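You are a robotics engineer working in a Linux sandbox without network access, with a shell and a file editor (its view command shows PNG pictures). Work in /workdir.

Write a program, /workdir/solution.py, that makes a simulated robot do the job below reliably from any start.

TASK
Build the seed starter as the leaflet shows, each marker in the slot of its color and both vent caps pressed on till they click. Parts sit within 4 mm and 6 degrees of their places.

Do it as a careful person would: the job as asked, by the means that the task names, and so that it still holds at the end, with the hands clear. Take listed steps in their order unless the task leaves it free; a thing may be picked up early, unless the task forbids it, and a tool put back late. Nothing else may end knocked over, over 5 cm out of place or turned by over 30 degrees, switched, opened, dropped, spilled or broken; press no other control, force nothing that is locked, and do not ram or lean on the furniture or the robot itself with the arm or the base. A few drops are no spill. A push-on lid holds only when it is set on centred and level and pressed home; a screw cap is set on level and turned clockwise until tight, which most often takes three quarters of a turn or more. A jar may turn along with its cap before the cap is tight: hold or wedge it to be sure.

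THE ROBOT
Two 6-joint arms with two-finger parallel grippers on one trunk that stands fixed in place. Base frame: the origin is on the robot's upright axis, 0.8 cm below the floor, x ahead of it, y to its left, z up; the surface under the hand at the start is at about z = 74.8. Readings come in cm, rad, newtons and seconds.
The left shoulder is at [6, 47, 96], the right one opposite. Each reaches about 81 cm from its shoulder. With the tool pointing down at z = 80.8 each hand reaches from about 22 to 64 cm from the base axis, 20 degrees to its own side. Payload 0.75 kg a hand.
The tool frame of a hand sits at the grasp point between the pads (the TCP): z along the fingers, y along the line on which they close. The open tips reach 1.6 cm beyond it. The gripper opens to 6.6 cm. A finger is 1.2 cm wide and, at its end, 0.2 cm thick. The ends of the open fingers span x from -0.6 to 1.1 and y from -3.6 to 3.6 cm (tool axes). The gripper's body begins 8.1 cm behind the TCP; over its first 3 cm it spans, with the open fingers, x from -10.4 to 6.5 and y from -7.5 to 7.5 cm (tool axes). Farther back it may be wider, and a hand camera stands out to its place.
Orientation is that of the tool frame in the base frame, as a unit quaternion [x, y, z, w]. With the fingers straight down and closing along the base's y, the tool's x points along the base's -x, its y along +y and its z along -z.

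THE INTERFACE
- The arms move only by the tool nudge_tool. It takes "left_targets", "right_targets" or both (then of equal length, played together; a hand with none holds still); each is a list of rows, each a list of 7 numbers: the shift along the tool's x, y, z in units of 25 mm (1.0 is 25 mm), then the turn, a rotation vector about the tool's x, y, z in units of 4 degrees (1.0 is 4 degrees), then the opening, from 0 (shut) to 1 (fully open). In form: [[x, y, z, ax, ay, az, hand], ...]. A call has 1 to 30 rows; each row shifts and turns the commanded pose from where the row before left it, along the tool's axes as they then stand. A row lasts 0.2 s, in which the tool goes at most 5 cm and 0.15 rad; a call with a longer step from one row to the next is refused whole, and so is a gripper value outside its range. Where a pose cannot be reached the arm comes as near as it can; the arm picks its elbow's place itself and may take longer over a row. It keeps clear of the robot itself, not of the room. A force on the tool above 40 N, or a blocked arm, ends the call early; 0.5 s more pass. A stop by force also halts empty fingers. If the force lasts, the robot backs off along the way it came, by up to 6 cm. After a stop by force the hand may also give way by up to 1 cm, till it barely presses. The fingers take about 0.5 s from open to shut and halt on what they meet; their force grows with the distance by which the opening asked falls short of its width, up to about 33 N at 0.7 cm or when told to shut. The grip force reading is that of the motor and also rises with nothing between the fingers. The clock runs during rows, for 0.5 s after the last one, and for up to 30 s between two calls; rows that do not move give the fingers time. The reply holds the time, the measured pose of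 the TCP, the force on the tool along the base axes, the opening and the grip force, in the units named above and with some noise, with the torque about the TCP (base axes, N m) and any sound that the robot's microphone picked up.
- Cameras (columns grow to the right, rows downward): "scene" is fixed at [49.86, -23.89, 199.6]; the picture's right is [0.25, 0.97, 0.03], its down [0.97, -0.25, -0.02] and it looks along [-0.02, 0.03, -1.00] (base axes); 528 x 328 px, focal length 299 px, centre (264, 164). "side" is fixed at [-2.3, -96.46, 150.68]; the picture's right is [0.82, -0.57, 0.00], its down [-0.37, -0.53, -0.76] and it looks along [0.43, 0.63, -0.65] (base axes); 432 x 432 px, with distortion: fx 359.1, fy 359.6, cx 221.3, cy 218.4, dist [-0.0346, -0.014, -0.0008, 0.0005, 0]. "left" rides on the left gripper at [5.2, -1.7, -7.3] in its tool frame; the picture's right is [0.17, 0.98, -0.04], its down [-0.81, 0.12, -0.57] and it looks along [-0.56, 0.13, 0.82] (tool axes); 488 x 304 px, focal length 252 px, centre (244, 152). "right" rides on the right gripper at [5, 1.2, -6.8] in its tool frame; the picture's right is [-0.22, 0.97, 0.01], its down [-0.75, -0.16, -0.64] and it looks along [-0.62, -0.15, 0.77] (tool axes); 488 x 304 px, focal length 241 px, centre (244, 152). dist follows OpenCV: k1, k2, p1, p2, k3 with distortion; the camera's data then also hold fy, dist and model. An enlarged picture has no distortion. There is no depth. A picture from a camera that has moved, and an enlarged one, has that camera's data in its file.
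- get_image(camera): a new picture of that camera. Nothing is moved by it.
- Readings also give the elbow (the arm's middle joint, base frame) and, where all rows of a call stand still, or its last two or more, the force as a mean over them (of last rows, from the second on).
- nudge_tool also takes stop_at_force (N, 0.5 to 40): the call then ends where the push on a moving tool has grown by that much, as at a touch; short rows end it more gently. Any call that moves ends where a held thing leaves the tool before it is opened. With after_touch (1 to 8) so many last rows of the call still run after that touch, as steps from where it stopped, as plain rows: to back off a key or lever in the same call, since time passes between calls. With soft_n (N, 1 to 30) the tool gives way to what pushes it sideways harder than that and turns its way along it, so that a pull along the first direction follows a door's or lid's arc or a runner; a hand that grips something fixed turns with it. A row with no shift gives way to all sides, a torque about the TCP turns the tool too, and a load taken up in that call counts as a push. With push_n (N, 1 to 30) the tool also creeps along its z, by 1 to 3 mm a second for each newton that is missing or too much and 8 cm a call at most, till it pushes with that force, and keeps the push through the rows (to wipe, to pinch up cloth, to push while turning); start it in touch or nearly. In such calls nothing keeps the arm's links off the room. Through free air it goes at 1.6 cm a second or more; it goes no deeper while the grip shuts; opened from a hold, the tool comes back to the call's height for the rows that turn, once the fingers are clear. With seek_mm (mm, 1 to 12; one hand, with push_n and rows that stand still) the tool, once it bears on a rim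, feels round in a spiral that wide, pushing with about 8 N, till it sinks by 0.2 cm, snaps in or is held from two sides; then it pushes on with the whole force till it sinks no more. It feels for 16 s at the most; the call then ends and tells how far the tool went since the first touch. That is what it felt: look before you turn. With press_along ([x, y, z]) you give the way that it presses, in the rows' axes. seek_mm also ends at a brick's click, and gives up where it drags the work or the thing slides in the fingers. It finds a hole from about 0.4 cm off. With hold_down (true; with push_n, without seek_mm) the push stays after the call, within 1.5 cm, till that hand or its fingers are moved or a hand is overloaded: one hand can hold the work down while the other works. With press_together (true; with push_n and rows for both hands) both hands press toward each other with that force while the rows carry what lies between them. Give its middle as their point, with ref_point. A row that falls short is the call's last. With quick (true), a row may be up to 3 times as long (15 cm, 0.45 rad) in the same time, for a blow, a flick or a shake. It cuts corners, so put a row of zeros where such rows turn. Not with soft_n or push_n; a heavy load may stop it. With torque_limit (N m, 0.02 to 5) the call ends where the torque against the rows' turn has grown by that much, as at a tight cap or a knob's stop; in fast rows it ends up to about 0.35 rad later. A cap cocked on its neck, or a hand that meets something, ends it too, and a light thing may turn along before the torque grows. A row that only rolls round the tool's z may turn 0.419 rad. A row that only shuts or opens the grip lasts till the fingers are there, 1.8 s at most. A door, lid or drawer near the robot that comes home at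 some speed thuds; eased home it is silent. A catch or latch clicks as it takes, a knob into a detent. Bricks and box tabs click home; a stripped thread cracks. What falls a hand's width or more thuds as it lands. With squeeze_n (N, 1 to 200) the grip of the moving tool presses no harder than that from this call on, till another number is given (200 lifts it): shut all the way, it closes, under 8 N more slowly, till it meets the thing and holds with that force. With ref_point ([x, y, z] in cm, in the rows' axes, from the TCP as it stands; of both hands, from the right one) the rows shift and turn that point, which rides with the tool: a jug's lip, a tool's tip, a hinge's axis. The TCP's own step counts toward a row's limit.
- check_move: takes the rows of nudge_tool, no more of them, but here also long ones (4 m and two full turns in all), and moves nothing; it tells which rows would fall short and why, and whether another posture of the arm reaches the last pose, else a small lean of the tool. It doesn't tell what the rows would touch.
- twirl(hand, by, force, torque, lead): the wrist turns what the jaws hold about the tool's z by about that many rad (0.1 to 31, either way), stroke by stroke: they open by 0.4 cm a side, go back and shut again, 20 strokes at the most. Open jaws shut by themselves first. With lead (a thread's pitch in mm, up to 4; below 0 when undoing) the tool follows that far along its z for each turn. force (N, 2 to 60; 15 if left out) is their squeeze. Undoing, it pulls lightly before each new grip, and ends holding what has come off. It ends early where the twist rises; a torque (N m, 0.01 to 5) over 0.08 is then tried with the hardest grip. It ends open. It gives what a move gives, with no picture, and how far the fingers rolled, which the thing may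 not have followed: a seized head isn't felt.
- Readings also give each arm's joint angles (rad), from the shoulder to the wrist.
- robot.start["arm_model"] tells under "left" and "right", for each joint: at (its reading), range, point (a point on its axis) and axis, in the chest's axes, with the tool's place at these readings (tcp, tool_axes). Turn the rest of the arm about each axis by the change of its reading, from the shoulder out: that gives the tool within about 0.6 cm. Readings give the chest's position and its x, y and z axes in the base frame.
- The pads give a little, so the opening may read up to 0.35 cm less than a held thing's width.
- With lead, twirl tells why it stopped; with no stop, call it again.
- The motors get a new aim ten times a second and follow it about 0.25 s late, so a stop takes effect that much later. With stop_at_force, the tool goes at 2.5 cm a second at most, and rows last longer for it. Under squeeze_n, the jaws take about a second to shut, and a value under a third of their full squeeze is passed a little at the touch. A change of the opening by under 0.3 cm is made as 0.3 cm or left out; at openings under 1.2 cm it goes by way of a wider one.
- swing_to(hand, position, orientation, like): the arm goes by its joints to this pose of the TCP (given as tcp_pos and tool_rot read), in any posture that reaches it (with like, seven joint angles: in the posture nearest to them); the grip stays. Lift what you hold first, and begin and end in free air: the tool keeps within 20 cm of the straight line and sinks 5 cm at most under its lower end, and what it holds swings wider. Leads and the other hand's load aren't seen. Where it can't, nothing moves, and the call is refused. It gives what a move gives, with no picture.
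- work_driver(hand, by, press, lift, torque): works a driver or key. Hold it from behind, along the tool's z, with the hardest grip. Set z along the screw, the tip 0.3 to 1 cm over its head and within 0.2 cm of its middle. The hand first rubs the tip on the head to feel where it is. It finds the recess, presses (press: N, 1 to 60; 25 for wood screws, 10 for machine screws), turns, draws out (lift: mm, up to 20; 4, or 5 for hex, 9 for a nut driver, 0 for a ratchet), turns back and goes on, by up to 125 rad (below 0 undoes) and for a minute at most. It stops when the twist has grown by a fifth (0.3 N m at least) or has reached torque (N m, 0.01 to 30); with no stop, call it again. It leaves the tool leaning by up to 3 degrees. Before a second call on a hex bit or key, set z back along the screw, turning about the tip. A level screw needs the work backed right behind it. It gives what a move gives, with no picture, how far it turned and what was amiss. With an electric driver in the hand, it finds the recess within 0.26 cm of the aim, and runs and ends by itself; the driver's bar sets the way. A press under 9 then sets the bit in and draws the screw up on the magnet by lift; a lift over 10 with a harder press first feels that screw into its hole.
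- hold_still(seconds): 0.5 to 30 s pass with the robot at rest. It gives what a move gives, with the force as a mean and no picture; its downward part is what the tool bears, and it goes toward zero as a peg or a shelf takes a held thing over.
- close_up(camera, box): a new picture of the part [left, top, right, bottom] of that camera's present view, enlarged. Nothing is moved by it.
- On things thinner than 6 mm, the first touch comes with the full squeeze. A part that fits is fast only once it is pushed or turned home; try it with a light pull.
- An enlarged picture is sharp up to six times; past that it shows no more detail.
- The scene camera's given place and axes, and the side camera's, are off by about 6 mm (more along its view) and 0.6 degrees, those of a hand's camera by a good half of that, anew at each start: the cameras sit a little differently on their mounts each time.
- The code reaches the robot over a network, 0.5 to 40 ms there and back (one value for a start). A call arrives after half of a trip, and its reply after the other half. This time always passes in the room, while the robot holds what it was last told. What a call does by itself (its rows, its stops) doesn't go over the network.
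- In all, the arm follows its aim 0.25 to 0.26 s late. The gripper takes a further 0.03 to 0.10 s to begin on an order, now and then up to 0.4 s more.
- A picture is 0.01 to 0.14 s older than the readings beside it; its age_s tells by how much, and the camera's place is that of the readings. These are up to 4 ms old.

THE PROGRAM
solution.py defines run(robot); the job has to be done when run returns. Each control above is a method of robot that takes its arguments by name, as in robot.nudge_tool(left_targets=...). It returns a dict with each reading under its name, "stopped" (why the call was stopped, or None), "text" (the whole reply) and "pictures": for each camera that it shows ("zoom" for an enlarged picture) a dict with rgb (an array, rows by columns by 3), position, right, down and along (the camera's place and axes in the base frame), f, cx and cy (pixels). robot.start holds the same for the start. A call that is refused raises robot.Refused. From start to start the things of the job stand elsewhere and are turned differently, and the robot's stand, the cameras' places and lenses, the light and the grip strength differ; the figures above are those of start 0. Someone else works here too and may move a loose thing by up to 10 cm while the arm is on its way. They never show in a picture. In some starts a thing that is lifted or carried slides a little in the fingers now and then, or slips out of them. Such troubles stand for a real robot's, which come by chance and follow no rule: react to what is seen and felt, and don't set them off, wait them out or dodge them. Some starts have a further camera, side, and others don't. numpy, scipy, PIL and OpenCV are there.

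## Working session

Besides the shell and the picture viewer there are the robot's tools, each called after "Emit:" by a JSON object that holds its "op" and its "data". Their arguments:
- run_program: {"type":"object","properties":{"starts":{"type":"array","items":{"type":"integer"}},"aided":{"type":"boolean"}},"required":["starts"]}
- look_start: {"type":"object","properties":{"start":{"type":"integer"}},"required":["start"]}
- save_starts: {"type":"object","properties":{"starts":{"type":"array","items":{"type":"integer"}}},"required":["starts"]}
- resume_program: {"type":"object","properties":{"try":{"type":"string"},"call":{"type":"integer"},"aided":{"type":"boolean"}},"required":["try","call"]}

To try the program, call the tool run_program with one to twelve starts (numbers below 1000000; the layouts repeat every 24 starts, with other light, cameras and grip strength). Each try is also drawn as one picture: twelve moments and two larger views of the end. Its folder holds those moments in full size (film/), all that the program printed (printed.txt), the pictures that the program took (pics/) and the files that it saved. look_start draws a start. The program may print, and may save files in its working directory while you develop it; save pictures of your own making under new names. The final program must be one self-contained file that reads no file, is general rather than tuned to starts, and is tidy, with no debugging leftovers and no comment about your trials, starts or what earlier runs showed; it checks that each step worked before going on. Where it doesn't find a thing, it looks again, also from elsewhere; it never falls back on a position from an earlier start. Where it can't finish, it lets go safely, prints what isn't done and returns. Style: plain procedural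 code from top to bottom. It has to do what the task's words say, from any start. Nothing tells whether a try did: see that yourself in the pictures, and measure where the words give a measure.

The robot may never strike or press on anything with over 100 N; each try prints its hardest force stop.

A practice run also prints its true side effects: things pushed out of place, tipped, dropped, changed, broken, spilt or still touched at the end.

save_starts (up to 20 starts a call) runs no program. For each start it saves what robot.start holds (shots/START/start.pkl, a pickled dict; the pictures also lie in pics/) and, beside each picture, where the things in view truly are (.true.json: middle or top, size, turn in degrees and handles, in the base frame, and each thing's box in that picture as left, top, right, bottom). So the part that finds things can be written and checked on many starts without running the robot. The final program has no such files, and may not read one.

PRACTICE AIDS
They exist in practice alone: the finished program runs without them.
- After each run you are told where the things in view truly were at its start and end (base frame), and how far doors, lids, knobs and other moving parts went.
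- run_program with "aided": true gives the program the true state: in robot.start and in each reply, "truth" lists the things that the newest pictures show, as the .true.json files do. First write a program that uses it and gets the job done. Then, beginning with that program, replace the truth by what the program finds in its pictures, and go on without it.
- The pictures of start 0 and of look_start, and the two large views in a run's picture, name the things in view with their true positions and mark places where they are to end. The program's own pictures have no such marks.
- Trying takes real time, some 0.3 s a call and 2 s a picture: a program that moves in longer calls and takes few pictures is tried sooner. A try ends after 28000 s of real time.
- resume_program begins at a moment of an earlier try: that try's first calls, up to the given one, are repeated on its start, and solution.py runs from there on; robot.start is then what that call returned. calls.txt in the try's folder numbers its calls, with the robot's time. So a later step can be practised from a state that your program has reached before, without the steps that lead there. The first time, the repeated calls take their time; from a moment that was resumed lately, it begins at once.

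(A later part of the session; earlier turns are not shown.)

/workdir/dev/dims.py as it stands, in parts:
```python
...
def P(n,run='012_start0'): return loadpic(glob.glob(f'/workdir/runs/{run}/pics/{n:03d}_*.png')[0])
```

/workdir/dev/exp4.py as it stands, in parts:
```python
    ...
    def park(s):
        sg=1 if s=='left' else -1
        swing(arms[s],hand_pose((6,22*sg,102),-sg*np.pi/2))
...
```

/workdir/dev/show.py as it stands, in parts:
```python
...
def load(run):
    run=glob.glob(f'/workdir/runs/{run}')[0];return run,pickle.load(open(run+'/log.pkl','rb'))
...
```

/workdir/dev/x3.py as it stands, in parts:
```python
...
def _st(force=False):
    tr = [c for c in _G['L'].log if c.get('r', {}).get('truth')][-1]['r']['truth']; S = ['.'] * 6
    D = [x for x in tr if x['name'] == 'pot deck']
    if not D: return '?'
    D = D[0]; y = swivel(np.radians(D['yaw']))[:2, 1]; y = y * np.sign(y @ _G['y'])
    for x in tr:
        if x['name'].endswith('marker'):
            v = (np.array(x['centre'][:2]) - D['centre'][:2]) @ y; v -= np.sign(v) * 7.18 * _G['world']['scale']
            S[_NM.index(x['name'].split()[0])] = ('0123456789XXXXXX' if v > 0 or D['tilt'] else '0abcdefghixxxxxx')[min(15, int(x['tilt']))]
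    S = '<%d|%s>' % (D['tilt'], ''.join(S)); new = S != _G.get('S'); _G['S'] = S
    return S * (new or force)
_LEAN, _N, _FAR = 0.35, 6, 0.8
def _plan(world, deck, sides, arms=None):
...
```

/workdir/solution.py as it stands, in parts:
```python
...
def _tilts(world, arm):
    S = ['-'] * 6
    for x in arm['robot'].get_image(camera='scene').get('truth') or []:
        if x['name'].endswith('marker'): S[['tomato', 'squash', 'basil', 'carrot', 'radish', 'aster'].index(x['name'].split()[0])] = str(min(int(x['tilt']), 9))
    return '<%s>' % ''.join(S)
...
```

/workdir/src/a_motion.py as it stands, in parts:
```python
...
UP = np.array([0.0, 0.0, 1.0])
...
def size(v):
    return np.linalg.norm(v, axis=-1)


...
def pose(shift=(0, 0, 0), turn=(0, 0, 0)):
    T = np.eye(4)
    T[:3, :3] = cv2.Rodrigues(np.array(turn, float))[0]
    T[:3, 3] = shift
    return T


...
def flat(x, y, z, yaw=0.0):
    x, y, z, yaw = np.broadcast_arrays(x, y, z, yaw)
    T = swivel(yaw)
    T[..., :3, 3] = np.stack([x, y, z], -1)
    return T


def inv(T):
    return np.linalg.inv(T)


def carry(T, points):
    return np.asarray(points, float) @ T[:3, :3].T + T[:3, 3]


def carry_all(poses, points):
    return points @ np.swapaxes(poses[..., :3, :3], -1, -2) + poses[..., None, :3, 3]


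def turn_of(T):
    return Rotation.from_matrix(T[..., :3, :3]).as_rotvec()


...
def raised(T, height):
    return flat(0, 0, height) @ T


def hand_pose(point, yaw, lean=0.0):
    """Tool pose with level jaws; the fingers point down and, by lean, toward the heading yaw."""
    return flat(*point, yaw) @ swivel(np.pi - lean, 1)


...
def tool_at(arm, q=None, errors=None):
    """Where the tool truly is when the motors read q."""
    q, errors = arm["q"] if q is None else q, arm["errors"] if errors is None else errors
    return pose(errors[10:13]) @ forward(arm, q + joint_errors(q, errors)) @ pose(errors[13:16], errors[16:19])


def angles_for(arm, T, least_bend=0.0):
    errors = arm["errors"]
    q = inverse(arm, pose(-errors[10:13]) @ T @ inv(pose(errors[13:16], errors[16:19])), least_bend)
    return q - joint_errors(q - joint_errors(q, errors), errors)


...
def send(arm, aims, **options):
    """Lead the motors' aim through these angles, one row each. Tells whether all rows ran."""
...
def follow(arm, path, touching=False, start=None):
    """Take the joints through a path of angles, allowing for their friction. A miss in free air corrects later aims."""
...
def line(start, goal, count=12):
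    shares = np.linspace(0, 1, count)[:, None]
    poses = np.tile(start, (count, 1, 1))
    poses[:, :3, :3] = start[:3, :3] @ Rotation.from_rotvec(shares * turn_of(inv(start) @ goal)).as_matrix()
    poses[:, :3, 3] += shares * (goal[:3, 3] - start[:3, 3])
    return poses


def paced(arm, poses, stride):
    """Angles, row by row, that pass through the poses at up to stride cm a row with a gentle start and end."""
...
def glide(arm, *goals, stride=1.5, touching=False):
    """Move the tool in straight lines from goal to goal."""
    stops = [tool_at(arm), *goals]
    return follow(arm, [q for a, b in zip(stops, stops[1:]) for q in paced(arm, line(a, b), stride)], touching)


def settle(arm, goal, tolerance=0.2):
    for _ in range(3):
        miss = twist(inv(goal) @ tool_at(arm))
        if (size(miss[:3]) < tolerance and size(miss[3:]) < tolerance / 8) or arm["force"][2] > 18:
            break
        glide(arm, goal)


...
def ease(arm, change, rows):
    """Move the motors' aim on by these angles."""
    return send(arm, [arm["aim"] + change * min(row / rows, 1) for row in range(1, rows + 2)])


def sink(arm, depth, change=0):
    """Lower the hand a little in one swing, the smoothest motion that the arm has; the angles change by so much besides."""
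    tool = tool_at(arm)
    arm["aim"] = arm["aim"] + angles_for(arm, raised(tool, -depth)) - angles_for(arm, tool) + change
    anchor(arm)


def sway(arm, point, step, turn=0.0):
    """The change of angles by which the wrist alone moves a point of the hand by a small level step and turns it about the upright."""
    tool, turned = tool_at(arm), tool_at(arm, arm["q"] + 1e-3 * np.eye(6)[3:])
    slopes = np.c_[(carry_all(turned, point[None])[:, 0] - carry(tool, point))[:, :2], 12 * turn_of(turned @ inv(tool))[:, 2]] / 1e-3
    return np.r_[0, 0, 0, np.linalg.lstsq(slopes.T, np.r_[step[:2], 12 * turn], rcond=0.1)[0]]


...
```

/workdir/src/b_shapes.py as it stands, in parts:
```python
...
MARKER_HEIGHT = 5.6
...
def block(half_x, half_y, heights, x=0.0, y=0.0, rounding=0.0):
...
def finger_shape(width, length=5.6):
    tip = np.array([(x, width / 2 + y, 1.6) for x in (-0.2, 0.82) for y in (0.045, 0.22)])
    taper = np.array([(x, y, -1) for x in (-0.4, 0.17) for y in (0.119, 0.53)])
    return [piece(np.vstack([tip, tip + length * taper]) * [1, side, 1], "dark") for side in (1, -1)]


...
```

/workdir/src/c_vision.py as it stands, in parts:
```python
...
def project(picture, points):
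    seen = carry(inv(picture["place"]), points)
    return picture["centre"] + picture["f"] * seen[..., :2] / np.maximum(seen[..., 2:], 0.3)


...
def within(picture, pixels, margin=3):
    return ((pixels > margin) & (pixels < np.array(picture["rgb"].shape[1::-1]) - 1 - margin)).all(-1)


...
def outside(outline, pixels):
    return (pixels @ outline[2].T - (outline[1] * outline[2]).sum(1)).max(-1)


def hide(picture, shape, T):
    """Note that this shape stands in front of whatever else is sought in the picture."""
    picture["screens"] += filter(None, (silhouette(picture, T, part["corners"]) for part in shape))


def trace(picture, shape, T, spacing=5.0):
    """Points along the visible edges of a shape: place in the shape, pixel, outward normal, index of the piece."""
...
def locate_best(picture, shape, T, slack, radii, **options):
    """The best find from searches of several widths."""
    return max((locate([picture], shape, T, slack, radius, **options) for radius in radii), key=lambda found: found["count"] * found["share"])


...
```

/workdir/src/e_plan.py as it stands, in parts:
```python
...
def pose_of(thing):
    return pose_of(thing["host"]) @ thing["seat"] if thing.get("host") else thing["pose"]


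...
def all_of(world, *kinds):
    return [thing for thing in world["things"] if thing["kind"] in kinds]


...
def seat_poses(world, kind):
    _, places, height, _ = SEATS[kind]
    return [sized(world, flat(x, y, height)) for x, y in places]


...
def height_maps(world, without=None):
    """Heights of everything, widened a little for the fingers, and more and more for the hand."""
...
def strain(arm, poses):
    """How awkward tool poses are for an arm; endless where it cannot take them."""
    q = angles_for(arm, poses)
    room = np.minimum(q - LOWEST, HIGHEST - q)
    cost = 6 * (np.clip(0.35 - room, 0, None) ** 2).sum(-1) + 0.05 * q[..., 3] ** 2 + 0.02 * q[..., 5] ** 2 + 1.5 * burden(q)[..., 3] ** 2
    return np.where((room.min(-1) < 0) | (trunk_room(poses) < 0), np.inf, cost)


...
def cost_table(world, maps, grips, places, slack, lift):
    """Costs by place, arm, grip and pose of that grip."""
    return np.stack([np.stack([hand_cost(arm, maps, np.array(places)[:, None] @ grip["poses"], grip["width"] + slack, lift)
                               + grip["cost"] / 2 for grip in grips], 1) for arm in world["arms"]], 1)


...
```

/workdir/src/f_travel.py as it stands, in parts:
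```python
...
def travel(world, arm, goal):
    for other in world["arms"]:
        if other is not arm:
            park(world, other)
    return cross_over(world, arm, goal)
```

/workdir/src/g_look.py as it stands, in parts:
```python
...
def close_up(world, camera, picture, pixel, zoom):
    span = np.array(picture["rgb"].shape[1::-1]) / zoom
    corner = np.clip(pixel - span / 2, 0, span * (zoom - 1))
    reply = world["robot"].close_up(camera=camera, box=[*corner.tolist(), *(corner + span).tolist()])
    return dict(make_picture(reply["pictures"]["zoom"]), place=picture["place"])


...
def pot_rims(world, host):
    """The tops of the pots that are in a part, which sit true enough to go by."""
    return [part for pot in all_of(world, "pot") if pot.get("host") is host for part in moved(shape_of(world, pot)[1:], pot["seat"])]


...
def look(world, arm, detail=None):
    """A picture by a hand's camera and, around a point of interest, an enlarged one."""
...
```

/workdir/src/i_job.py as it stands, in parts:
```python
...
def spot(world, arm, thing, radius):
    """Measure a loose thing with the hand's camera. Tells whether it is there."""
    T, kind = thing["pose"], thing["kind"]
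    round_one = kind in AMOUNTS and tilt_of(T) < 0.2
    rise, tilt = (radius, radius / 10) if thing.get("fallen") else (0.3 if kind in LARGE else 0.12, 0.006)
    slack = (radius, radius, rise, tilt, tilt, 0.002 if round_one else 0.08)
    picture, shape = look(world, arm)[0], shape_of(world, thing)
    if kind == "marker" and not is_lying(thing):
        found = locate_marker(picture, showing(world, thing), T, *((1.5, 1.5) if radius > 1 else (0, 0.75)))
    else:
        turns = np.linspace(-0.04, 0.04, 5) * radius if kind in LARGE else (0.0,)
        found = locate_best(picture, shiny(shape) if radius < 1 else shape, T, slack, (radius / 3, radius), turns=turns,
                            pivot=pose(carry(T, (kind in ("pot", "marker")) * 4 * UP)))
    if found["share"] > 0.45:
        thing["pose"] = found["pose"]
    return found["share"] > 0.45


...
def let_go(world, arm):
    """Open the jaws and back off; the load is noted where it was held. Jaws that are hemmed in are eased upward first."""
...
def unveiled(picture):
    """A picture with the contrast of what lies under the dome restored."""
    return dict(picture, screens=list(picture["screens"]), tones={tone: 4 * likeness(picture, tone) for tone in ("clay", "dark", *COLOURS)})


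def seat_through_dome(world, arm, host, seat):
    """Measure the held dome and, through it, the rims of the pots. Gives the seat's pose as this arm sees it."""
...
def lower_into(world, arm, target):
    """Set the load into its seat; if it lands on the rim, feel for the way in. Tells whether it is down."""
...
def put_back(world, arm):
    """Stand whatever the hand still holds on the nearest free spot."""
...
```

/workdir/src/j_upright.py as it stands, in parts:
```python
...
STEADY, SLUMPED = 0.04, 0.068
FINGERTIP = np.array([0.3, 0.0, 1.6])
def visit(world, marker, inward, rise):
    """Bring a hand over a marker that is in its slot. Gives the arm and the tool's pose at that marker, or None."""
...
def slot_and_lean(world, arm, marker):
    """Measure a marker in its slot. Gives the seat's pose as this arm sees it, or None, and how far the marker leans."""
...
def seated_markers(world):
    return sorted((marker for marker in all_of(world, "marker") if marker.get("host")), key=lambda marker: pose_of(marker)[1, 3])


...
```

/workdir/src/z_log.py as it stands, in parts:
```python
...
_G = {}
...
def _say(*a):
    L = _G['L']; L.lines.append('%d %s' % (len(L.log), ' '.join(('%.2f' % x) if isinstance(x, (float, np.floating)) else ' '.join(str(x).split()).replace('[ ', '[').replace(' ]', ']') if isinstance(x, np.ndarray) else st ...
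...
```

```bash
cd /workdir && cat src/c_vision.py && grep -n "^def look(" -A32 src/g_look.py && grep -n "^def pot_rims" -A8 src/*.py && grep -n "^def showing" -A8 src/*.py
```

```text
# ---------------------------------------------------------------- fitting shapes to pictures

SHARP_EDGE = 0.06


def make_picture(data):
    u, _, vt = np.linalg.svd(np.column_stack([data["right"], data["down"], data["along"]]))
    place = pose(data["position"])
    place[:3, :3] = u @ vt
    rgb = np.asarray(data["rgb"], np.float32)
    hue = colour_space(cv2.GaussianBlur(rgb, (0, 0), 0.7))
    return {"rgb": rgb, "hue": hue, "tones": {"any": hue}, "screens": [],
            "f": data["f"], "centre": np.array([data["cx"], data["cy"]]) - 0.5, "read": place, "place": place}


def colour_space(rgb):
    """Red against green, yellow against blue, and a little lightness, all in logarithms."""
    return np.log(np.asarray(rgb, np.float32) + 12) @ np.float32([[1, 0.4, 0.15], [-1, 0.4, 0.15], [0, -0.8, 0.15]])


def likeness(picture, tone):
    if tone not in picture["tones"]:
        colour, weight = TONES[tone]
        gloom = (tone == "pale") * (2.0 - picture["hue"][..., 2]).clip(0)
        picture["tones"][tone] = -size((picture["hue"] - colour_space(colour)) * np.float32([1, 1, weight])) - gloom
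    return picture["tones"][tone]


def project(picture, points):
    seen = carry(inv(picture["place"]), points)
    return picture["centre"] + picture["f"] * seen[..., :2] / np.maximum(seen[..., 2:], 0.3)


def ray_hit(picture, pixels, height):
    rays = np.insert((np.asarray(pixels, float) - picture["centre"]) / picture["f"], 2, 1, axis=-1) @ picture["place"][:3, :3].T
    return picture["place"][:3, 3] + rays * (height - picture["place"][2, 3]) / rays[..., 2:]


def sample(image, pixels):
    pixels = pixels.astype(np.float32)
    return cv2.remap(image, pixels[..., 0], pixels[..., 1], cv2.INTER_LINEAR, borderMode=cv2.BORDER_REPLICATE)


def within(picture, pixels, margin=3):
    return ((pixels > margin) & (pixels < np.array(picture["rgb"].shape[1::-1]) - 1 - margin)).all(-1)


def silhouette(picture, T, corners):
    """Outline of a convex piece: its corners in order, their pixels, and the outward normals of its sides."""
    corners = corners[carry(inv(picture["place"]) @ T, corners)[:, 2] > 0.8]
    if len(corners) < 3:
        return None
    pixels = project(picture, carry(T, corners))
    order = cv2.convexHull(pixels.astype(np.float32), returnPoints=False)[:, 0]
    sides = np.roll(pixels[order], -1, 0) - pixels[order]
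    return corners[order], pixels[order], unit(sides[:, ::-1] * [1, -1])


def outside(outline, pixels):
    return (pixels @ outline[2].T - (outline[1] * outline[2]).sum(1)).max(-1)


def hide(picture, shape, T):
    """Note that this shape stands in front of whatever else is sought in the picture."""
    picture["screens"] += filter(None, (silhouette(picture, T, part["corners"]) for part in shape))


def trace(picture, shape, T, spacing=5.0):
    """Points along the visible edges of a shape: place in the shape, pixel, outward normal, index of the piece."""
    eye = carry(inv(T), picture["place"][:3, 3])
    outlines = [silhouette(picture, T, part["corners"]) if part["facing"] is None or (eye - part["corners"][0]) @ part["facing"] > 0 else None
                for part in shape]
    found = [(np.zeros((0, 3)), np.zeros((0, 2)), np.zeros((0, 2)), np.zeros(0, int))]
    for index, (part, outline) in enumerate(zip(shape, outlines)):
        if outline is None or part["tone"] is None:
            continue
        corners, pixels, normals = outline
        run = np.r_[0, np.cumsum(np.linalg.norm(np.roll(pixels, -1, 0) - pixels, axis=1))]
        count = int(np.clip(run[-1] / spacing, 10, 400))
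        at = np.interp((np.arange(count) + 0.5) / count * run[-1], run, np.arange(len(run)))
        side = np.minimum(at.astype(int), len(corners) - 1)
        points = corners[side] + (np.roll(corners, -1, 0) - corners)[side] * (at - side)[:, None]
        pixels = project(picture, carry(T, points))
        keep = within(picture, pixels)
        if not keep.any():
            continue
        for other, cover in zip(shape, outlines):
            if other is not part and cover is not None and other["rank"] >= max(part["rank"], 1) and not other["through"]:
                keep &= outside(cover, pixels) > 0.7
        if part["through"] and outlines[index + part["through"]] is not None:
            keep &= outside(outlines[index + part["through"]], pixels) < 0.2
        for screen in picture["screens"]:
            keep &= outside(screen, pixels) > picture["f"] / 100
        found.append((points[keep], pixels[keep], normals[side][keep], np.full(keep.sum(), index)))
    return [np.concatenate(column) for column in zip(*found)]


def find_edges(picture, shape, pixels, normals, pieces, reach):
    """How far out along each normal the piece's tone ends, and how sharply."""
    steps = np.arange(-reach - 2.5, reach + 2.6, 0.5)
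    lines = pixels[:, None] + steps[:, None] * normals[:, None]
    tones = np.array([part["tone"] for part in shape])[pieces]
    fall = np.zeros((len(lines), len(steps) - 10), np.float32)
    for tone in set(tones):
        profile = sample(likeness(picture, tone), lines[tones == tone])
        drop = profile[:, 2:-8] - profile[:, 8:-2]
        fall[tones == tone] = size(drop) if tone == "any" else drop
    best = np.argmax(np.sqrt(np.maximum(fall, 0)) * np.exp(-0.4 * (steps[5:-5] / reach) ** 2), axis=1)
    rows, near = np.arange(len(best)), best[:, None] + np.arange(11)
    colours = sample(picture["rgb"], lines[rows[:, None], near])
    change = (np.diff(colours, axis=1) * unit(colours[:, 8] - colours[:, 2])[:, None]).sum(-1).clip(1e-3) ** 2
    return (change * (steps[near[:, :-1]] + 0.25)).sum(1) / change.sum(1), fall[rows, best]


def fit(pictures, shape, T, slack, reaches=(6, 3, 2), guess=None):
    """Pull a shape's edges onto the pictures. slack: how far it may be from guess, along and about its own axes."""
    guess = T if guess is None else guess
    prior = np.diag(np.array(slack, float) ** -2)
    result = {"pose": T, "share": 0.0, "count": 0, "weight": np.zeros((6, 6)), "contrast": 0.0}
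    for reach in reaches:
        slopes, gaps, widths, falls = [], [], [], []
        for picture in pictures:
            points, pixels, normals, pieces = trace(picture, shape, T)
            if len(points):
                view = inv(picture["place"]) @ T
                seen = carry(view, points)
                zoom = picture["f"] / seen[:, 2]
                gap, fall = find_edges(picture, shape, pixels, normals, pieces, round(reach * max(1, np.median(zoom) / 35)))
                push = np.c_[normals, -(normals * seen[:, :2]).sum(1) / seen[:, 2]] * zoom[:, None] @ view[:3, :3]
                slopes.append(np.c_[push, np.cross(points, push)])
                gaps.append(gap), widths.append(0.4 + 0.012 * zoom), falls.append(fall)
        if sum(map(len, gaps)) < 8:
            return dict(result, share=0.0, count=0, contrast=0.0)
        slopes, gaps, widths, falls = map(np.concatenate, (slopes, gaps, widths, falls))
        sharp = np.clip(falls / SHARP_EDGE - 0.5, 0, 1)
        step = np.zeros(6)
        for loose in (reach, reach / 2, reach / 3, reach / 4):
            miss = (gaps - slopes @ step) / widths
            trust = sharp / (1 + (miss / max(1.0, loose)) ** 2) ** 1.5 / widths ** 2
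            trust *= min(0.5, 40 / (sharp.sum() + 1))
            weight = slopes.T @ (slopes * trust[:, None])
            step = np.linalg.solve(weight + prior, slopes.T @ (trust * gaps) + prior @ twist(inv(T) @ guess))
        T = T @ pose(step[:3], step[3:])
        matched = (abs(miss) < 2) & (falls > SHARP_EDGE)
        result = {"pose": T, "share": matched.mean(), "count": matched.sum(), "weight": weight, "contrast": np.sqrt(falls[matched]).sum() / max(len(falls), 20)}
    return result


def search(picture, shape, T, radius, turns=(0.0,), axis=2):
    """Coarse search: slide the shape by up to radius across one of its axes and try some turns about that axis."""
    view = inv(picture["place"]) @ T
    points = trace(picture, shape, T, 12)[0]
    middle = points.mean(0) if len(points) else shape[0]["corners"].mean(0)
    zoom = picture["f"] / np.linalg.norm(carry(view, middle))
    count = int(np.clip(radius * zoom / 1.5, 2, 14))
    blur = max(1, round(0.6 * radius * zoom / count))
    grid = np.mgrid[-count:count + 1, -count:count + 1].reshape(2, -1).T / count
    grid = grid[(grid ** 2).sum(1) < 1.1]
    shifts = np.insert(grid * radius, axis, 0, axis=1) @ T[:3, :3].T
    slopes = {}
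    for tone in {part["tone"] for part in shape} - {None}:
        if (tone, blur) not in picture["tones"]:
            soft = np.atleast_3d(cv2.GaussianBlur(likeness(picture, tone), (0, 0), blur))
            slope = np.stack(np.gradient(soft, axis=(1, 0)), -1) * np.float32(-2.5 * blur)
            picture["tones"][tone, blur] = np.take_along_axis(slope, size(slope).argmax(-1)[..., None, None], 2)[:, :, 0] if tone == "any" else slope[:, :, 0]
        slopes[tone] = picture["tones"][tone, blur]
    best, best_score = T, 0.0
    for turn in turns:
        turned = T @ swivel(turn, axis)
        points, _, normals, pieces = trace(picture, shape, turned, 12)
        if len(points) < 6:
            continue
        pixels = project(picture, carry(turned, points)[:, None] + shifts)
        tones = np.array([part["tone"] for part in shape])[pieces]
        fall = np.zeros(pixels.shape[:2])
        for tone in set(tones):
            fall[tones == tone] = (sample(slopes[tone], pixels[tones == tone]) * normals[tones == tone, None]).sum(-1)
        fall[tones == "any"] = abs(fall[tones == "any"])
        score = (fall / (abs(fall) + 0.15) * within(picture, pixels)).mean(0) * (1 - 0.15 * (grid ** 2).sum(1))
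        if score.max() > best_score:
            best, best_score = pose(shifts[score.argmax()]) @ turned, score.max()
    return best


def locate(pictures, shape, T, slack, radius=0.0, turns=(0.0,), axis=2, pivot=None):
    """Find a shape near the pose T. Search and slack go by the axes of the pivot, which is T if left out."""
    pivot = T if pivot is None else pivot
    local = inv(pivot) @ T
    shape = moved(shape, local)
    start = search(pictures[0], shape, pivot, radius, turns, axis) if radius else pivot
    found = fit(pictures, shape, start, slack, guess=pivot)
    return dict(found, pose=found["pose"] @ local)


def merit(found):
    return found["count"] * (2 - 1 / max(found["share"], 0.1))


def locate_best(picture, shape, T, slack, radii, **options):
    """The best find from searches of several widths."""
    return max((locate([picture], shape, T, slack, radius, **options) for radius in radii), key=lambda found: found["count"] * found["share"])


def locate_marker(picture, shape, T, along, across):
    """A standing marker shows faintly: go by how its colour differs from the background, and try many starts."""
    tone, rgb = shape[0]["tone"], cv2.GaussianBlur(picture["rgb"], (0, 0), 0.7)
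    change = TONES[tone][0] - np.median(rgb[:len(rgb) // 3], axis=(0, 1))
    picture = dict(picture, tones={tone: rgb @ np.float32(unit(change - change.mean()) / 100)})
    starts = [T @ flat(x, y, 0) for x in np.arange(-along, along + 0.1, 0.5) for y in np.arange(-across, across + 0.1, 0.25)]
    finds = [fit([picture], shape, start, (0.1 + along / 3, across, 0.12, 0.06, 0.04, 0.06), guess=T) for start in starts]
    return max(finds, key=lambda found: found["contrast"] * (1 - size((found["pose"] - T)[:3, 3]) / 10))


230:def look(world, arm, detail=None):
231-    """A picture by a hand's camera and, around a point of interest, an enlarged one."""
232-    pictures = [make_picture(world["robot"].get_image(camera=arm["side"])["pictures"][arm["side"]])]
233-    arm["q"] = inverse(arm, pictures[0]["read"] @ inv(arm["bracket"]))
234-    pictures[0]["place"] = tool_at(arm) @ arm["mount"]
235-    if detail is not None:
236-        pictures.append(close_up(world, arm["side"], pictures[0], project(pictures[0], detail), 2.5))
237-    for picture in pictures:
238-        hide(picture, finger_shape(jaw_width(arm), 7.5), tool_at(arm))
239-    return pictures
240-
241-
src/g_look.py:41:def pot_rims(world, host):
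src/g_look.py-42-    """The tops of the pots that are in a part, which sit true enough to go by."""
src/g_look.py-43-    return [part for pot in all_of(world, "pot") if pot.get("host") is host for part in moved(shape_of(world, pot)[1:], pot["seat"])]
src/g_look.py-44-
src/g_look.py-45-
src/g_look.py-46-def with_pots(world, host):
src/g_look.py-47-    return shape_of(world, host) + pot_rims(world, host)
src/g_look.py-48-
src/g_look.py-49-
src/g_look.py:35:def showing(world, thing):
src/g_look.py-36-    """The shape of what shows of a part that is in its seat."""
src/g_look.py-37-    sunk = SEATS[thing["kind"]][3] if thing["kind"] in ("leg", "pot", "marker") else 0
src/g_look.py-38-    return above(shape_of(world, thing), sunk * world["scale"])
src/g_look.py-39-
src/g_look.py-40-
src/g_look.py-41-def pot_rims(world, host):
src/g_look.py-42-    """The tops of the pots that are in a part, which sit true enough to go by."""
src/g_look.py-43-    return [part for pot in all_of(world, "pot") if pot.get("host") is host for part in moved(shape_of(world, pot)[1:], pot["seat"])]
```

```bash
cd /workdir && cp dev/x3.py dev/x3_rock1.py && python3 - <<'E'
s=open('dev/x3.py').read()
s=s[:s.index('_LEAN, _N')].replace("S = ['.'] * 6","S = _G.setdefault('M', ['.'] * 6)")
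s+='''
def lowest_tip(T):
    return np.array([0.3 - np.clip(5 * T[2, 0], -0.5, 0.5), 0, 1.6])
def plan_rocking(world, arm, deck):
    hands = np.array([hand_pose((0, 0, 0), yaw, lean) for yaw in np.arange(0, 6.2, 0.26) for lean in np.arange(-0.2, 0.7, 0.2)])
    x, y = np.mgrid[-12:12.1:2, -6:6.1:2].reshape(2, -1, 1)
    views = (flat(x, y, 13) @ hands).reshape(-1, 4, 4)
    view = dict(arm["view"], screens=[])
    hide(view, finger_shape(0, 7.5), np.eye(4))
    pixels = project(view, carry_all(inv(views), np.vstack([carry(seat, block(1.5, 0.7, [0, MARKER_HEIGHT])) for seat in seat_poses(world, "marker")])))
    shown = np.all([within(view, pixels, 10)] + [outside(screen, pixels) > 6 for screen in view["screens"]], axis=0)
    costs = strain(arm, pose_of(deck) @ views) + 20 * (1 - shown.mean(1)) + abs(views @ arm["mount"])[:, :2, 3] @ [0.03, 0.25]
    plan = {"arm": arm, "cost": costs.min(), "view": views[costs.argmin()]}
    for side in (1, -1):
        tips = np.array([hand @ pose(-lowest_tip(hand)) for hand in hands])
        touches = (flat(np.arange(-8, 8.1, 2)[:, None], side * 7.4 * world["scale"], 7.75 * world["scale"]) @ tips).reshape(-1, 4, 4)
        costs = np.maximum(*(strain(arm, pose_of(deck) @ raised(touches, height)) for height in (-1, 4)))
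        costs += 0.5 * size(turn_of(inv(plan["view"]) @ touches)) + side * touches[:, 1, 2] + abs(touches[:, 0, 3]) / 20
        plan[side], plan["cost"] = touches[costs.argmin()], plan["cost"] + costs.min()
    return plan
def rock(arm, T, out, level):
    tip = lowest_tip(T)
    follow(arm, paced(arm, line(tool_at(arm), raised(T, 3)), 4) + paced(arm, line(raised(T, 3), raised(T, 0.7)), 2) + paced(arm, line(raised(T, 0.7), raised(T, -0.35)), 0.6), True)
    p0 = carry(tool_at(arm), tip); z0 = (p0 - carry(T, tip))[2]
    level = z0 - 0.15 if level is None else level
    for k in range(10):
        v = carry(tool_at(arm), tip) - p0; left = z0 + v[2] - level
        if abs(left) < 0.016: break
        step = np.clip(2 * left + 0.03 * np.sign(left), -0.3, 0.3); change = sway(arm, tip, step * out); tool = tool_at(arm)
        rise = (carry(tool_at(arm, arm["q"] + change), tip) - carry(tool, tip))[2] + 0.4 * step
        ease(arm, change + angles_for(arm, raised(tool, -rise)) - angles_for(arm, tool), 1)
    v = carry(tool_at(arm), tip) - p0
    _G['o'] = '%d:z%d,%d,y%d,F%d,t%s' % (k, 100 * z0, 100 * (z0 + v[2]), 100 * (p0 + v - carry(T, tip)) @ out, arm['force'][2], _st(1)[1])
    send(arm, [angles_for(arm, raised(tool_at(arm), 4))])
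    return level
def _leans():
    return np.array([0 if c == '.' else int(c) if c.isdigit() else -min(9, ord(c.lower()) - 96) for c in _st(1).split('|')[1][:6]])
_COUNT = 26
def _x(world, arm, host, seat):
    target = seat_through_dome(world, arm, host, seat); lower_into(world, arm, target); let_go(world, arm).update(host=host, seat=seat, number=0)
    _G['y'] = pose_of(host)[:2, 1]
    plans = [plan_rocking(world, arm, host) for arm in world['arms']]; plan = min(plans, key=lambda p: p['cost']); arm = plan['arm']; frame = pose_of(host)
    _say('XX', *[p['cost'] for p in plans], *[x for k in ('view', 1, -1) for x in (plan[k][:3, 3].round(), angles_for(arm, frame @ plan[k]).round(1))])
    arm['opening'] = 0; travel(world, arm, frame @ plan['view'])
    frame = locate_best(unveiled(look(world, arm)[0]), pot_rims(world, host), frame, (0.4, 0.4, 0.05, 0.002, 0.002, 0.002), (0, 0.7))["pose"]
    side, levels, o, extra = 1 if _leans().sum() > 0 else -1, {1: None, -1: None}, [], 0
    for n in range(_COUNT):
        before = _leans() * side
        level = rock(arm, frame @ plan[side], side * frame[:3, 1], None if levels[side] is None else levels[side] - extra)
        if levels[side] is None: levels[side] = level
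        if (_leans() * side != before).any():
            if not extra:
                glide(arm, frame @ plan['view'], stride=4); wide = look(world, arm)[0]; _st(); _say('VIEW', _st(1))
                if _G.get('v', 0) < 6:
                    _G['v'] = _G.get('v', 0) + 1
                    for s in seat_poses(world, 'marker'): close_up(world, arm['side'], wide, project(wide, carry(frame @ s, 3 * UP)), 2.5)
            arm['robot'].get_image(camera='scene')
        after = _leans() * side
        o.append('+-'[side < 0] + '!' * bool(extra) + _G['o'] + _st(1)[2:] * bool((after != before).any()))
        stay, over = (after > 4).sum(), (after < -4).sum()
        if not extra and (before > 4).sum() > 4: levels[side] += 0.008 * (over - stay)
        extra = 0 if stay > 4 or over > 4 else extra + 0.12
        side = -side if over > 4 else side
        if len(o) > 12: _say('XX', *o); o = []
    _say('XX', *o)
'''
open('dev/x3.py','w').write(s)
E
./mkh 071_124 1052 1070 ""; grep -n "^def close_up" -A10 src/g_look.py; python3 - <<'E'
import sys;sys.path.insert(0,'/workdir/dev')
from show import *
import time
run,L=load('087_start124');w=pickle.loads(L['worlds'][-1][1])
for arm in w['arms']:
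    arm['view']=dict(rgb=np.zeros((304,488,3)),f=250,centre=np.array([244,152.]),place=arm['mount'])
    t=time.time();d=all_of(w,'deck')[0];p=plan_rocking(w,arm,d);print(round(time.time()-t,1),p['cost'],*[x for k in ('view',1,-1) for x in (p[k][:3,3].round(),angles_for(arm,pose_of(d)@p[k]).round(1))])
E
```

```text
7:def close_up(world, camera, picture, pixel, zoom):
8-    span = np.array(picture["rgb"].shape[1::-1]) / zoom
9-    corner = np.clip(pixel - span / 2, 0, span * (zoom - 1))
10-    reply = world["robot"].close_up(camera=camera, box=[*corner.tolist(), *(corner + span).tolist()])
11-    return dict(make_picture(reply["pictures"]["zoom"]), place=picture["place"])
12-
13-
14-def overview(world):
15-    """A sharp picture of the whole table from above, with both arms out of the way."""
16-    for arm in world["arms"]:
17-        park(world, arm)Traceback (most recent call last):
  File "<stdin>", line 7, in <module>
NameError: name 'plan_rocking' is not defined
```

```bash
cd /workdir && cat > dev/x10.py <<'E'
import sys;sys.path.insert(0,'/workdir/dev')
from show import *
import time
if 'plan_rocking' not in globals():exec(open('/workdir/dev/x3.py').read())
for r in sys.argv[1:]:
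  run,L=load(r.replace('_','_start'));w=pickle.loads(L['worlds'][-1][1]);P=[];d=all_of(w,'deck')[0]
  for arm in w['arms']:
    arm['view']=dict(rgb=np.zeros((304,488,3)),f=250,centre=np.array([244,152.]),place=arm['mount']);P.append(plan_rocking(w,arm,d))
  p=min(P,key=lambda p:p['cost']);print(r,np.round([p['cost'] for p in P],1),' '.join(' '.join(str(x) for k in ('view',1,-1) for x in (p[k][:2,3].round().astype(int),(10*angles_for(p['arm'],pose_of(d)@p[k])[2:]).round().astype(int))).split()))
E
time python3 dev/x10.py 087_124 071_123 071_125 071_126 071_127 052_121
```

```text
087_124 [9.3 3.8] [-12 0] [14 5 7 -8] [0 7] [9 0 8 0] [-2 -7] [ 7 4 9 -8]
071_123 [6.7 6. ] [10 0] [ 16 6 7 -13] [0 8] [ 9 5 9 -11] [ 0 -8] [14 -2 5 2]
071_125 [5.2 4.4] [-12 0] [17 -5 6 8] [0 7] [10 -4 7 6] [ 0 -7] [14 2 5 -3]
071_126 [6.7 7.4] [10 0] [ 6 -6 16 17] [0 8] [16 -5 4 7] [ 0 -8] [ 7 -4 8 6]
071_127 [5.2 6.6] [12 0] [17 -7 8 14] [0 7] [15 -1 7 3] [ 0 -8] [ 9 -3 10 8]
052_121 [7.4 5.6] [10 0] [17 -6 6 10] [0 7] [14 1 6 -1] [ 0 -7] [ 9 -2 9 5]
real	0m3.510s
user	0m3.093s
sys	0m0.416s
```

Emit:
{"op": "resume_program", "data": {"try": "071_start124", "call": 1070, "aided": true}}

```text
start 124: the program ran to its end; ended at 2007 s after 308 calls; force stops 0; side effects: none; picture: runs/088_start124/film.png
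truly, at the start (base frame, cm): water reservoir middle [57.5, 1.1, 76.4], turned 16.0 degrees; deck leg middle [51.9, -28.4, 77.5], turned -155.0 degrees; deck leg middle [38.4, -20.6, 77.5], turned -106.0 degrees; deck leg middle [36.9, 5.2, 77.5], turned -89.0 degrees; deck leg middle [55.6, -32.1, 77.5], turned -20.0 degrees; pot deck middle [56.6, 48.1, 76.2], turned -179.0 degrees; sown pot middle [27.8, 49.6, 78.0], turned 53.0 degrees; tomato marker middle [43.9, -23.2, 78.5], turned -73.0 degrees; sown pot middle [32.5, 15.5, 78.0], turned 167.0 degrees; squash marker middle [40.3, -11.2, 78.5], turned -73.0 degrees; sown pot middle [40.1, 34.4, 78.0], turned -162.0 degrees; basil marker middle [42.7, -19.2, 78.5], turned -73.0 degrees; sown pot middle [31.7, 34.1, 78.0], turned -58.0 degrees; carrot marker middle [41.5, -15.2, 78.5], turned -73.0 degrees; sown pot middle [52.3, 19.9, 78.0], turned -97.0 degrees; radish marker middle [46.3, -31.2, 78.5], turned -73.0 degrees
truly, at the end (base frame, cm): water reservoir middle [45.7, 5.7, 76.4], turned 58.0 degrees; deck leg middle [43.1, -5.3, 77.9], turned -150.0 degrees; deck leg middle [36.9, -1.5, 77.9], turned -113.0 degrees; deck leg middle [48.2, 16.7, 77.9], turned -5.0 degrees; deck leg middle [54.4, 12.9, 77.9], turned 85.0 degrees; pot deck middle [45.2, 5.8, 81.1], turned 58.0 degrees; sown pot middle [45.9, 13.4, 78.5], turned 45.0 degrees; tomato marker middle [35.2, 4.1, 82.0], turned -122.0 degrees; sown pot middle [48.4, 4.1, 79.2], turned 175.0 degrees; squash marker middle [38.7, 9.9, 82.0], turned -122.0 degrees; sown pot middle [42.4, 7.7, 78.5], turned -171.0 degrees; basil marker middle [42.3, 15.6, 82.0], turned 58.0 degrees; sown pot middle [38.8, 1.9, 78.5], turned -98.0 degrees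; carrot marker middle [47.2, -3.4, 84.1], turned -122.0 degrees; sown pot middle [44.8, -1.6, 79.2], turned -149.0 degrees; radish marker middle [50.7, 2.3, 84.1], turned -122.0 degrees
The seed starter is built.
```

```bash
cd /workdir && ./xx 088
```

```text
8.92 3.79 [-12. 0. 13.] [0.8 0.6 1.4 0.5 0.7 -0.8] [-0. 7. 9.] [1. 1. 0.9 -0. 0.8 -0.] [-2. -7. 9.] [0.7 1. 0.7 0.4 0.9 -0.8]
+4:z-4,-18,y63,F3,t2|6f6666> +2:z-5,-17,y44,F3,t2 +6:z-2,-20,y50,F5,t3 +9:z-5,-36,y87,F5,t5 +9:z-6,-23,y48,F5,t3 +3:z-4,-31,y85,F4,t4 +5:z-4,-33,y98,F4,t5|fffa66> +!5:z-8,-45,y110,F5,t6|c36f0a> +!6:z-2,-58,y141,F6,t8|fffebc> +!7:z-1,-70,y181,F5,t9|ffffff> -9:z312,289,y114,F27,t2|666666> +4:z-4,-35,y80,F5,t5 +4:z-5,-39,y90,F5,t5
<8|XXXXXX>
+4:z-12,-43,y99,F5,t6 +9:z-5,-55,y118,F4,t7 +9:z-11,-57,y121,F5,t7 +9:z-6,-57,y113,F7,t8 +6:z-10,-62,y137,F5,t8 +7:z-3,-67,y159,F4,t9|XXXXXX> -9:z-21,25,y-58,F0,t9 -9:z14,69,y-80,F1,t1 -9:z7,52,y-90,F1,t1 -9:z-17,52,y-98,F2,t1 -9:z-35,43,y-99,F0,t9 -9:z-44,22,y-98,F0,t9 -9:z-31,29,y-107,F0,t1
```

```bash
cd /workdir && ./ed <<'E'
ed('a', '''size(step[3:]) / 0.145)) + 1, 0, -1):''', '''size(step[3:]) / 0.145) / (3 if "quick" in options else 1)) + 1, 0, -1):''')
E
python3 - <<'E'
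s=open('/workdir/dev/x3.py').read()
a=s.index('def rock(');b=s.index('def _leans')
s=s[:a]+'''def rock(arm, T, out, level):
    tip = lowest_tip(T)
    follow(arm, paced(arm, line(tool_at(arm), raised(T, 1.2)), 4.5) + [angles_for(arm, raised(T, height)) for height in (0.7, 0.2, -0.35)], True)
    p0 = carry(tool_at(arm), tip); z0 = (p0 - carry(T, tip))[2]
    level = z0 - 0.15 if level is None else max(level, z0 - 0.42)
    for k in range(8):
        v = carry(tool_at(arm), tip) - p0; left = z0 + v[2] - level
        if abs(left) < 0.022: break
        step = np.clip(2.2 * left + 0.05 * np.sign(left), -0.5, 0.5); change = sway(arm, tip, step * out); tool = tool_at(arm)
        rise = (carry(tool_at(arm, arm["q"] + change), tip) - carry(tool, tip))[2] + 0.4 * step
        send(arm, [arm["aim"] + change + angles_for(arm, raised(tool, -rise)) - angles_for(arm, tool)])
    v = carry(tool_at(arm), tip) - p0
    _G['o'] = '%d:%d,%d,t%s' % (k, 100 * z0, 100 * (z0 + v[2]), _st(1)[1])
    send(arm, [arm["aim"] - [0, 0.14, 0, 0, 0, 0]], quick=True)
    return level
'''+s[b:]
a=s.index('        if (_leans() * side != before).any():');b=s.index('        after = _leans()')
s=s[:a]+s[b:]
s=s.replace("0.008 * (over - stay)","0.006 * (over - stay)").replace("else extra + 0.12","else 0.1").replace("        side = -side if over > 4 else side\n","        if over > 4: side = -side; glide(arm, raised(frame @ plan[side], 6), stride=4.5)\n")
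s=s.replace("    _say('XX', *[p['cost']","    _say('YY', *[p['cost']").replace("_COUNT = 26","_COUNT = 30")
open('/workdir/dev/x3.py','w').write(s)
E
./mkh 071_124 1052 1070 ""
```

```text
(no output)
```

Emit:
{"op": "resume_program", "data": {"try": "071_start124", "call": 1070, "aided": true}}

```text
start 124: the program ran to its end; ended at 1893 s after 189 calls; force stops 0; side effects: none; picture: runs/089_start124/film.png
truly, at the start (base frame, cm): water reservoir middle [57.5, 1.1, 76.4], turned 16.0 degrees; deck leg middle [51.9, -28.4, 77.5], turned -155.0 degrees; deck leg middle [38.4, -20.6, 77.5], turned -106.0 degrees; deck leg middle [36.9, 5.2, 77.5], turned -89.0 degrees; deck leg middle [55.6, -32.1, 77.5], turned -20.0 degrees; pot deck middle [56.6, 48.1, 76.2], turned -179.0 degrees; sown pot middle [27.8, 49.6, 78.0], turned 53.0 degrees; tomato marker middle [43.9, -23.2, 78.5], turned -73.0 degrees; sown pot middle [32.5, 15.5, 78.0], turned 167.0 degrees; squash marker middle [40.3, -11.2, 78.5], turned -73.0 degrees; sown pot middle [40.1, 34.4, 78.0], turned -162.0 degrees; basil marker middle [42.7, -19.2, 78.5], turned -73.0 degrees; sown pot middle [31.7, 34.1, 78.0], turned -58.0 degrees; carrot marker middle [41.5, -15.2, 78.5], turned -73.0 degrees; sown pot middle [52.3, 19.9, 78.0], turned -97.0 degrees; radish marker middle [46.3, -31.2, 78.5], turned -73.0 degrees
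truly, at the end (base frame, cm): water reservoir middle [46.1, 5.4, 76.4], turned 59.0 degrees; deck leg middle [43.7, -5.6, 77.9], turned -147.0 degrees; deck leg middle [37.5, -2.0, 77.9], turned -112.0 degrees; deck leg middle [48.5, 16.5, 77.9], turned -6.0 degrees; deck leg middle [54.6, 12.8, 77.9], turned 87.0 degrees; pot deck middle [46.0, 5.4, 80.6], turned 60.0 degrees; sown pot middle [46.3, 13.0, 78.4], turned 47.0 degrees; tomato marker middle [36.6, 3.0, 82.6], turned -120.0 degrees; sown pot middle [49.0, 3.6, 78.4], turned 177.0 degrees; squash marker middle [40.0, 8.9, 82.6], turned -120.0 degrees; sown pot middle [42.9, 7.2, 78.4], turned -166.0 degrees; basil marker middle [43.4, 14.8, 82.6], turned 60.0 degrees; sown pot middle [39.1, 1.3, 78.6], turned -93.0 degrees; carrot marker middle [48.9, -4.2, 82.6], turned -120.0 degrees; sown pot middle [45.6, -2.2, 78.4], turned -147.0 degrees; radish marker middle [52.0, 1.9, 82.6], turned -120.0 degrees
The seed starter is built.
```

```bash
cd /workdir && ./xx 089; grep VIEW runs/088_start124/trace.txt
```

```text
+2:-3,-20,t2|ffffa0> +!5:-5,-27,t3|ffffff> -5:-2,-19,t2|fff615> -!2:-5,-26,t3|666666> +2:-5,-17,t2 +2:-4,-18,t2|fff066> +!6:-4,-29,t4|ffffff> -5:-4,-17,t2|fff506> -!5:-3,-30,t4|666f76> +3:-1,-20,t2|ffffcc> +!4:-3,-26,t3|ffffff> -1:-5,-19,t2 -3:-7,-21,t2|126666>
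-!2:-3,-29,t4|6666d6> +1:-5,-14,t1 +3:-4,-18,t2|ffffdf> -3:-5,-19,t2|ef0616> -!4:-3,-29,t4|666b66> +5:-4,-18,t2|ffaf66> +!3:-3,-27,t3|ffffdf> -3:-2,-19,t2|fff636> -!6:-5,-31,t4|366666> +1:-4,-14,t1|666666> +4:-16,-21,t2|fffb0a> +!3:-4,-26,t3|ffffbf> -3:-5,-21,t2|101606>
-!2:-7,-28,t4|666266> +3:-3,-17,t2|fff610> +!3:-5,-25,t3|ffffbf> -2:-6,-18,t2|ffff6f>
31 VIEW <0|6f6666>
88 VIEW <0|fffa66>
136 VIEW <0|666666>
215 VIEW <8|XXXXXX>
```

```bash
cd /workdir && cp dev/x3.py dev/x3_rock2.py && ./ed <<'E'
ed('a', ''' / (3 if "quick" in options else 1))''', ''')''')
ed('j', ('STEADY, SLUMPED', 'FINGERTIP ='), 'FLAT, STEADY, SLUMPED = 0.014, 0.04, 0.068\n',
('def push_marker(', 'def seated_markers'), '''def push_marker(arm, target, side, *stops):
    """Move the finger on this side slowly toward a marker, until it is so far short of the middle of the slot."""
    for stop in stops:
        left = side * carry(inv(target) @ tool_at(arm), FINGERTIP)[1] + arm["width"] / 2 - stop
        if left > 0.06:
            ease(arm, sway(arm, FINGERTIP, -side * left * target[:3, 1]), int(left / 0.2) + 2)


def raise_marker(world, arm, marker, target, side):
    """Push a marker that leans to this side by ever smaller steps, until it is seen to stand upright."""
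    push_marker(arm, target, side, 0.9, 0.5)
    o = []
    for _ in range(8):
        lean = side * slot_and_lean(world, arm, marker)[1]
        o.append('%d@%d' % (573 * lean, 100 * (side * carry(inv(target) @ tool_at(arm), FINGERTIP)[1] + arm["width"] / 2)))
        if lean < FLAT:
            break
        sink(arm, 0, sway(arm, FINGERTIP, -side * min(3 * lean, 0.2) * target[:3, 1]))
    _say('   lean push', *o)
    _say('   lean face', side * carry(inv(target) @ tool_at(arm), FINGERTIP)[1] + arm["width"] / 2)


def straighten(world, marker, tries):
    """Set a marker upright. Tells whether it had to be touched.

    It stands best flat against a wall of its slot, which it only reaches from full slump; so for some tries, one that leans a little is tipped first.
    """
    plan = visit(world, marker, 0, 0.9)
    if not plan:
        return False
    arm = plan["arm"]
    for attempt in range(tries + 6):
        target, lean = slot_and_lean(world, arm, marker)
        _say('   lean ', np.degrees(lean).round(1))
        if abs(lean) < (FLAT if attempt < tries else STEADY if world["capped"] else SLUMPED):
            break
        settle(arm, raised(target, 0.9) @ plan["grip"], 0.3)
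        clear = arm["aim"]
        if attempt < tries and abs(lean) < SLUMPED:
            push_marker(arm, target, -np.sign(lean), 0.3, -0.25)
        else:
            raise_marker(world, arm, marker, target, np.sign(lean))
        ease(arm, clear - arm["aim"], 3)
    if attempt:
        glide(arm, raised(tool_at(arm), 2.5))
    return attempt > 0


''',
'''    lean = carry(inv(T) @ found["pose"], MARKER_HEIGHT * UP)[1] / MARKER_HEIGHT
    _say('   lean ', np.degrees(lean).round(1))
    return T, lean
''','''    return T, carry(inv(T) @ found["pose"], MARKER_HEIGHT * UP)[1] / MARKER_HEIGHT
''',
'''    for limit in [STEADY] * 4 if world["capped"] else [SLUMPED]:
        if not any([straighten(world, marker, limit)''','''    for tries in (8, 4, 0, 0) if world["capped"] else (0,):
        if not any([straighten(world, marker, tries)''')
E
cat > dev/x3.py <<'E'
def _x(world, arm, host, seat):
    put_back(world, arm)
    for m in seated_markers(world): straighten(world, m, 8)
    park(world, arm); _say('XX', _tilts(world, arm))
E
cat > pp <<'E'
#!/bin/bash
grep -h "STRAIGHT\|lean push\|lean  \|XX\|END\|Error" /workdir/runs/$1_start$2*/trace.txt | awk '{$1="";if($2=="STRAIGHT")printf "\n%s%s",$3,$4;else if($3=="push"){$2="";$3="";printf " [%s]",$0}else if($2=="lean")printf " %s",$3;else printf "%s",$0}' | sed 's/\[ */[/g'; echo
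E
chmod +x pp; ./mkh 071_124 1052 1070 ""
```

```text
(no output)
```

Emit:
{"op": "resume_program", "data": {"try": "071_start124", "call": 1070, "aided": true}}

```text
start 124: the program ran to its end; ended at 1986 s after 406 calls; force stops 0; side effects: none; picture: runs/090_start124/film.png
truly, at the start (base frame, cm): water reservoir middle [57.5, 1.1, 76.4], turned 16.0 degrees; deck leg middle [51.9, -28.4, 77.5], turned -155.0 degrees; deck leg middle [38.4, -20.6, 77.5], turned -106.0 degrees; deck leg middle [36.9, 5.2, 77.5], turned -89.0 degrees; deck leg middle [55.6, -32.1, 77.5], turned -20.0 degrees; pot deck middle [56.6, 48.1, 76.2], turned -179.0 degrees; sown pot middle [27.8, 49.6, 78.0], turned 53.0 degrees; tomato marker middle [43.9, -23.2, 78.5], turned -73.0 degrees; sown pot middle [32.5, 15.5, 78.0], turned 167.0 degrees; squash marker middle [40.3, -11.2, 78.5], turned -73.0 degrees; sown pot middle [40.1, 34.4, 78.0], turned -162.0 degrees; basil marker middle [42.7, -19.2, 78.5], turned -73.0 degrees; sown pot middle [31.7, 34.1, 78.0], turned -58.0 degrees; carrot marker middle [41.5, -15.2, 78.5], turned -73.0 degrees; sown pot middle [52.3, 19.9, 78.0], turned -97.0 degrees; radish marker middle [46.3, -31.2, 78.5], turned -73.0 degrees
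truly, at the end (base frame, cm): water reservoir middle [46.0, 5.3, 76.4], turned 59.0 degrees; deck leg middle [43.6, -5.7, 77.9], turned -148.0 degrees; deck leg middle [37.4, -2.1, 77.9], turned -111.0 degrees; deck leg middle [48.4, 16.4, 77.9], turned -3.0 degrees; deck leg middle [54.6, 12.7, 77.9], turned 85.0 degrees; pot deck middle [46.0, 5.4, 80.6], turned 59.0 degrees; sown pot middle [46.4, 13.0, 78.4], turned 49.0 degrees; tomato marker middle [36.2, 3.4, 82.6], turned -121.0 degrees; sown pot middle [49.1, 3.5, 78.4], turned 179.0 degrees; squash marker middle [39.9, 9.1, 82.6], turned -121.0 degrees; sown pot middle [43.0, 7.3, 78.4], turned -166.0 degrees; basil marker middle [43.5, 14.9, 82.6], turned 59.0 degrees; sown pot middle [39.3, 1.5, 78.4], turned -93.0 degrees; carrot marker middle [48.4, -4.0, 82.6], turned -121.0 degrees; sown pot middle [45.6, -2.3, 78.4], turned -147.0 degrees; radish marker middle [51.9, 1.8, 82.6], turned -121.0 degrees
Not done: 1 x dome not built in
```

```bash
cd /workdir && ./pp 090
```

```text
oranger 1.90 5.50 [39@49 16@27 -10@5] -1.30 -5.60 [48@59 14@28 5@20] -5.60 [53@62 33@40 -2@15] 1.10 5.40 [41@52 14@23 6@20] 5.40 [53@62 19@27 19@28 -13@0] -1.80
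pinkr -0.20
redr 3.00 5.40 [32@40 18@28 19@30 0@12] -0.60
bluer 5.30 [23@40 33@47 12@27 49@26 44@17 -57@-4] -5.80 [29@42 18@32 19@33 20@35 0@18] 1.00 5.10 [23@56 -26@52] 4.30 [6@39] 4.80 [24@55 -47@37] 4.90 [61@60 -71@36] 4.90 [48@71 20@49 17@45 53@31 -11@12] -1.00
yellowl 2.50 5.50 [47@45 23@30 11@21 -13@4] 5.40 [56@56 49@48 14@26 -20@-3] -2.10 -5.60 [41@53 7@25] -5.60 [57@71 29@45 8@28 -4@19] 0.50
limel -5.40 [53@67 32@37 31@36 6@19] -5.40 [38@51 10@25 6@22] -5.40 [53@61 37@42 36@41 4@18] -5.40 [46@61 10@28 10@28 9@28 -3@14] 0.30 XX <-00666> END real 439 cpu 32
```

```bash
cd /workdir && ./ed <<'E'
ed('j', ('def raise_marker(', "    _say('   lean push'"), '''def raise_marker(world, arm, marker, target, side, beyond):
    """Push a marker that leans to this side until it is seen just beyond upright. The last bit is done by spinning the hand, with the edge of the finger."""
    push_marker(arm, target, side, 0.9, 0.42)
    o = []
    for _ in range(5):
        left = side * slot_and_lean(world, arm, marker)[1] + beyond
        o.append('%d' % (573 * (left - beyond)))
        if left < 0.004:
            break
        if left > 0.075:
            ease(arm, sway(arm, FINGERTIP, -0.15 * side * target[:3, 1]), 2)
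        else:
            ease(arm, -side * np.sign(tool_at(arm)[:3, 1] @ target[:3, 1]) * min(4.2 * left, 0.16) * np.eye(6)[5], 3)
''',
"raise_marker(world, arm, marker, target, np.sign(lean))","raise_marker(world, arm, marker, target, np.sign(lean), 0.006 + 0.001 * attempt)",
'''    free, cramped = cost_table(world, height_maps(world, marker), grips, [place, raised(place, 0.6)], 4, 3)
    costs = np.minimum(free, cramped + 5)
''','''    costs = cost_table(world, height_maps(world, marker), grips, [place], 4, 3)[0]
''')
E
sed -i "s/    for m in seated_markers(world): straighten(world, m, 8)/    for m in seated_markers(world) * 2: straighten(world, m, 8); _say('XX', _last())/" dev/x3.py; ./mkh 071_124 1052 1070 ""
```

```text
(no output)
```

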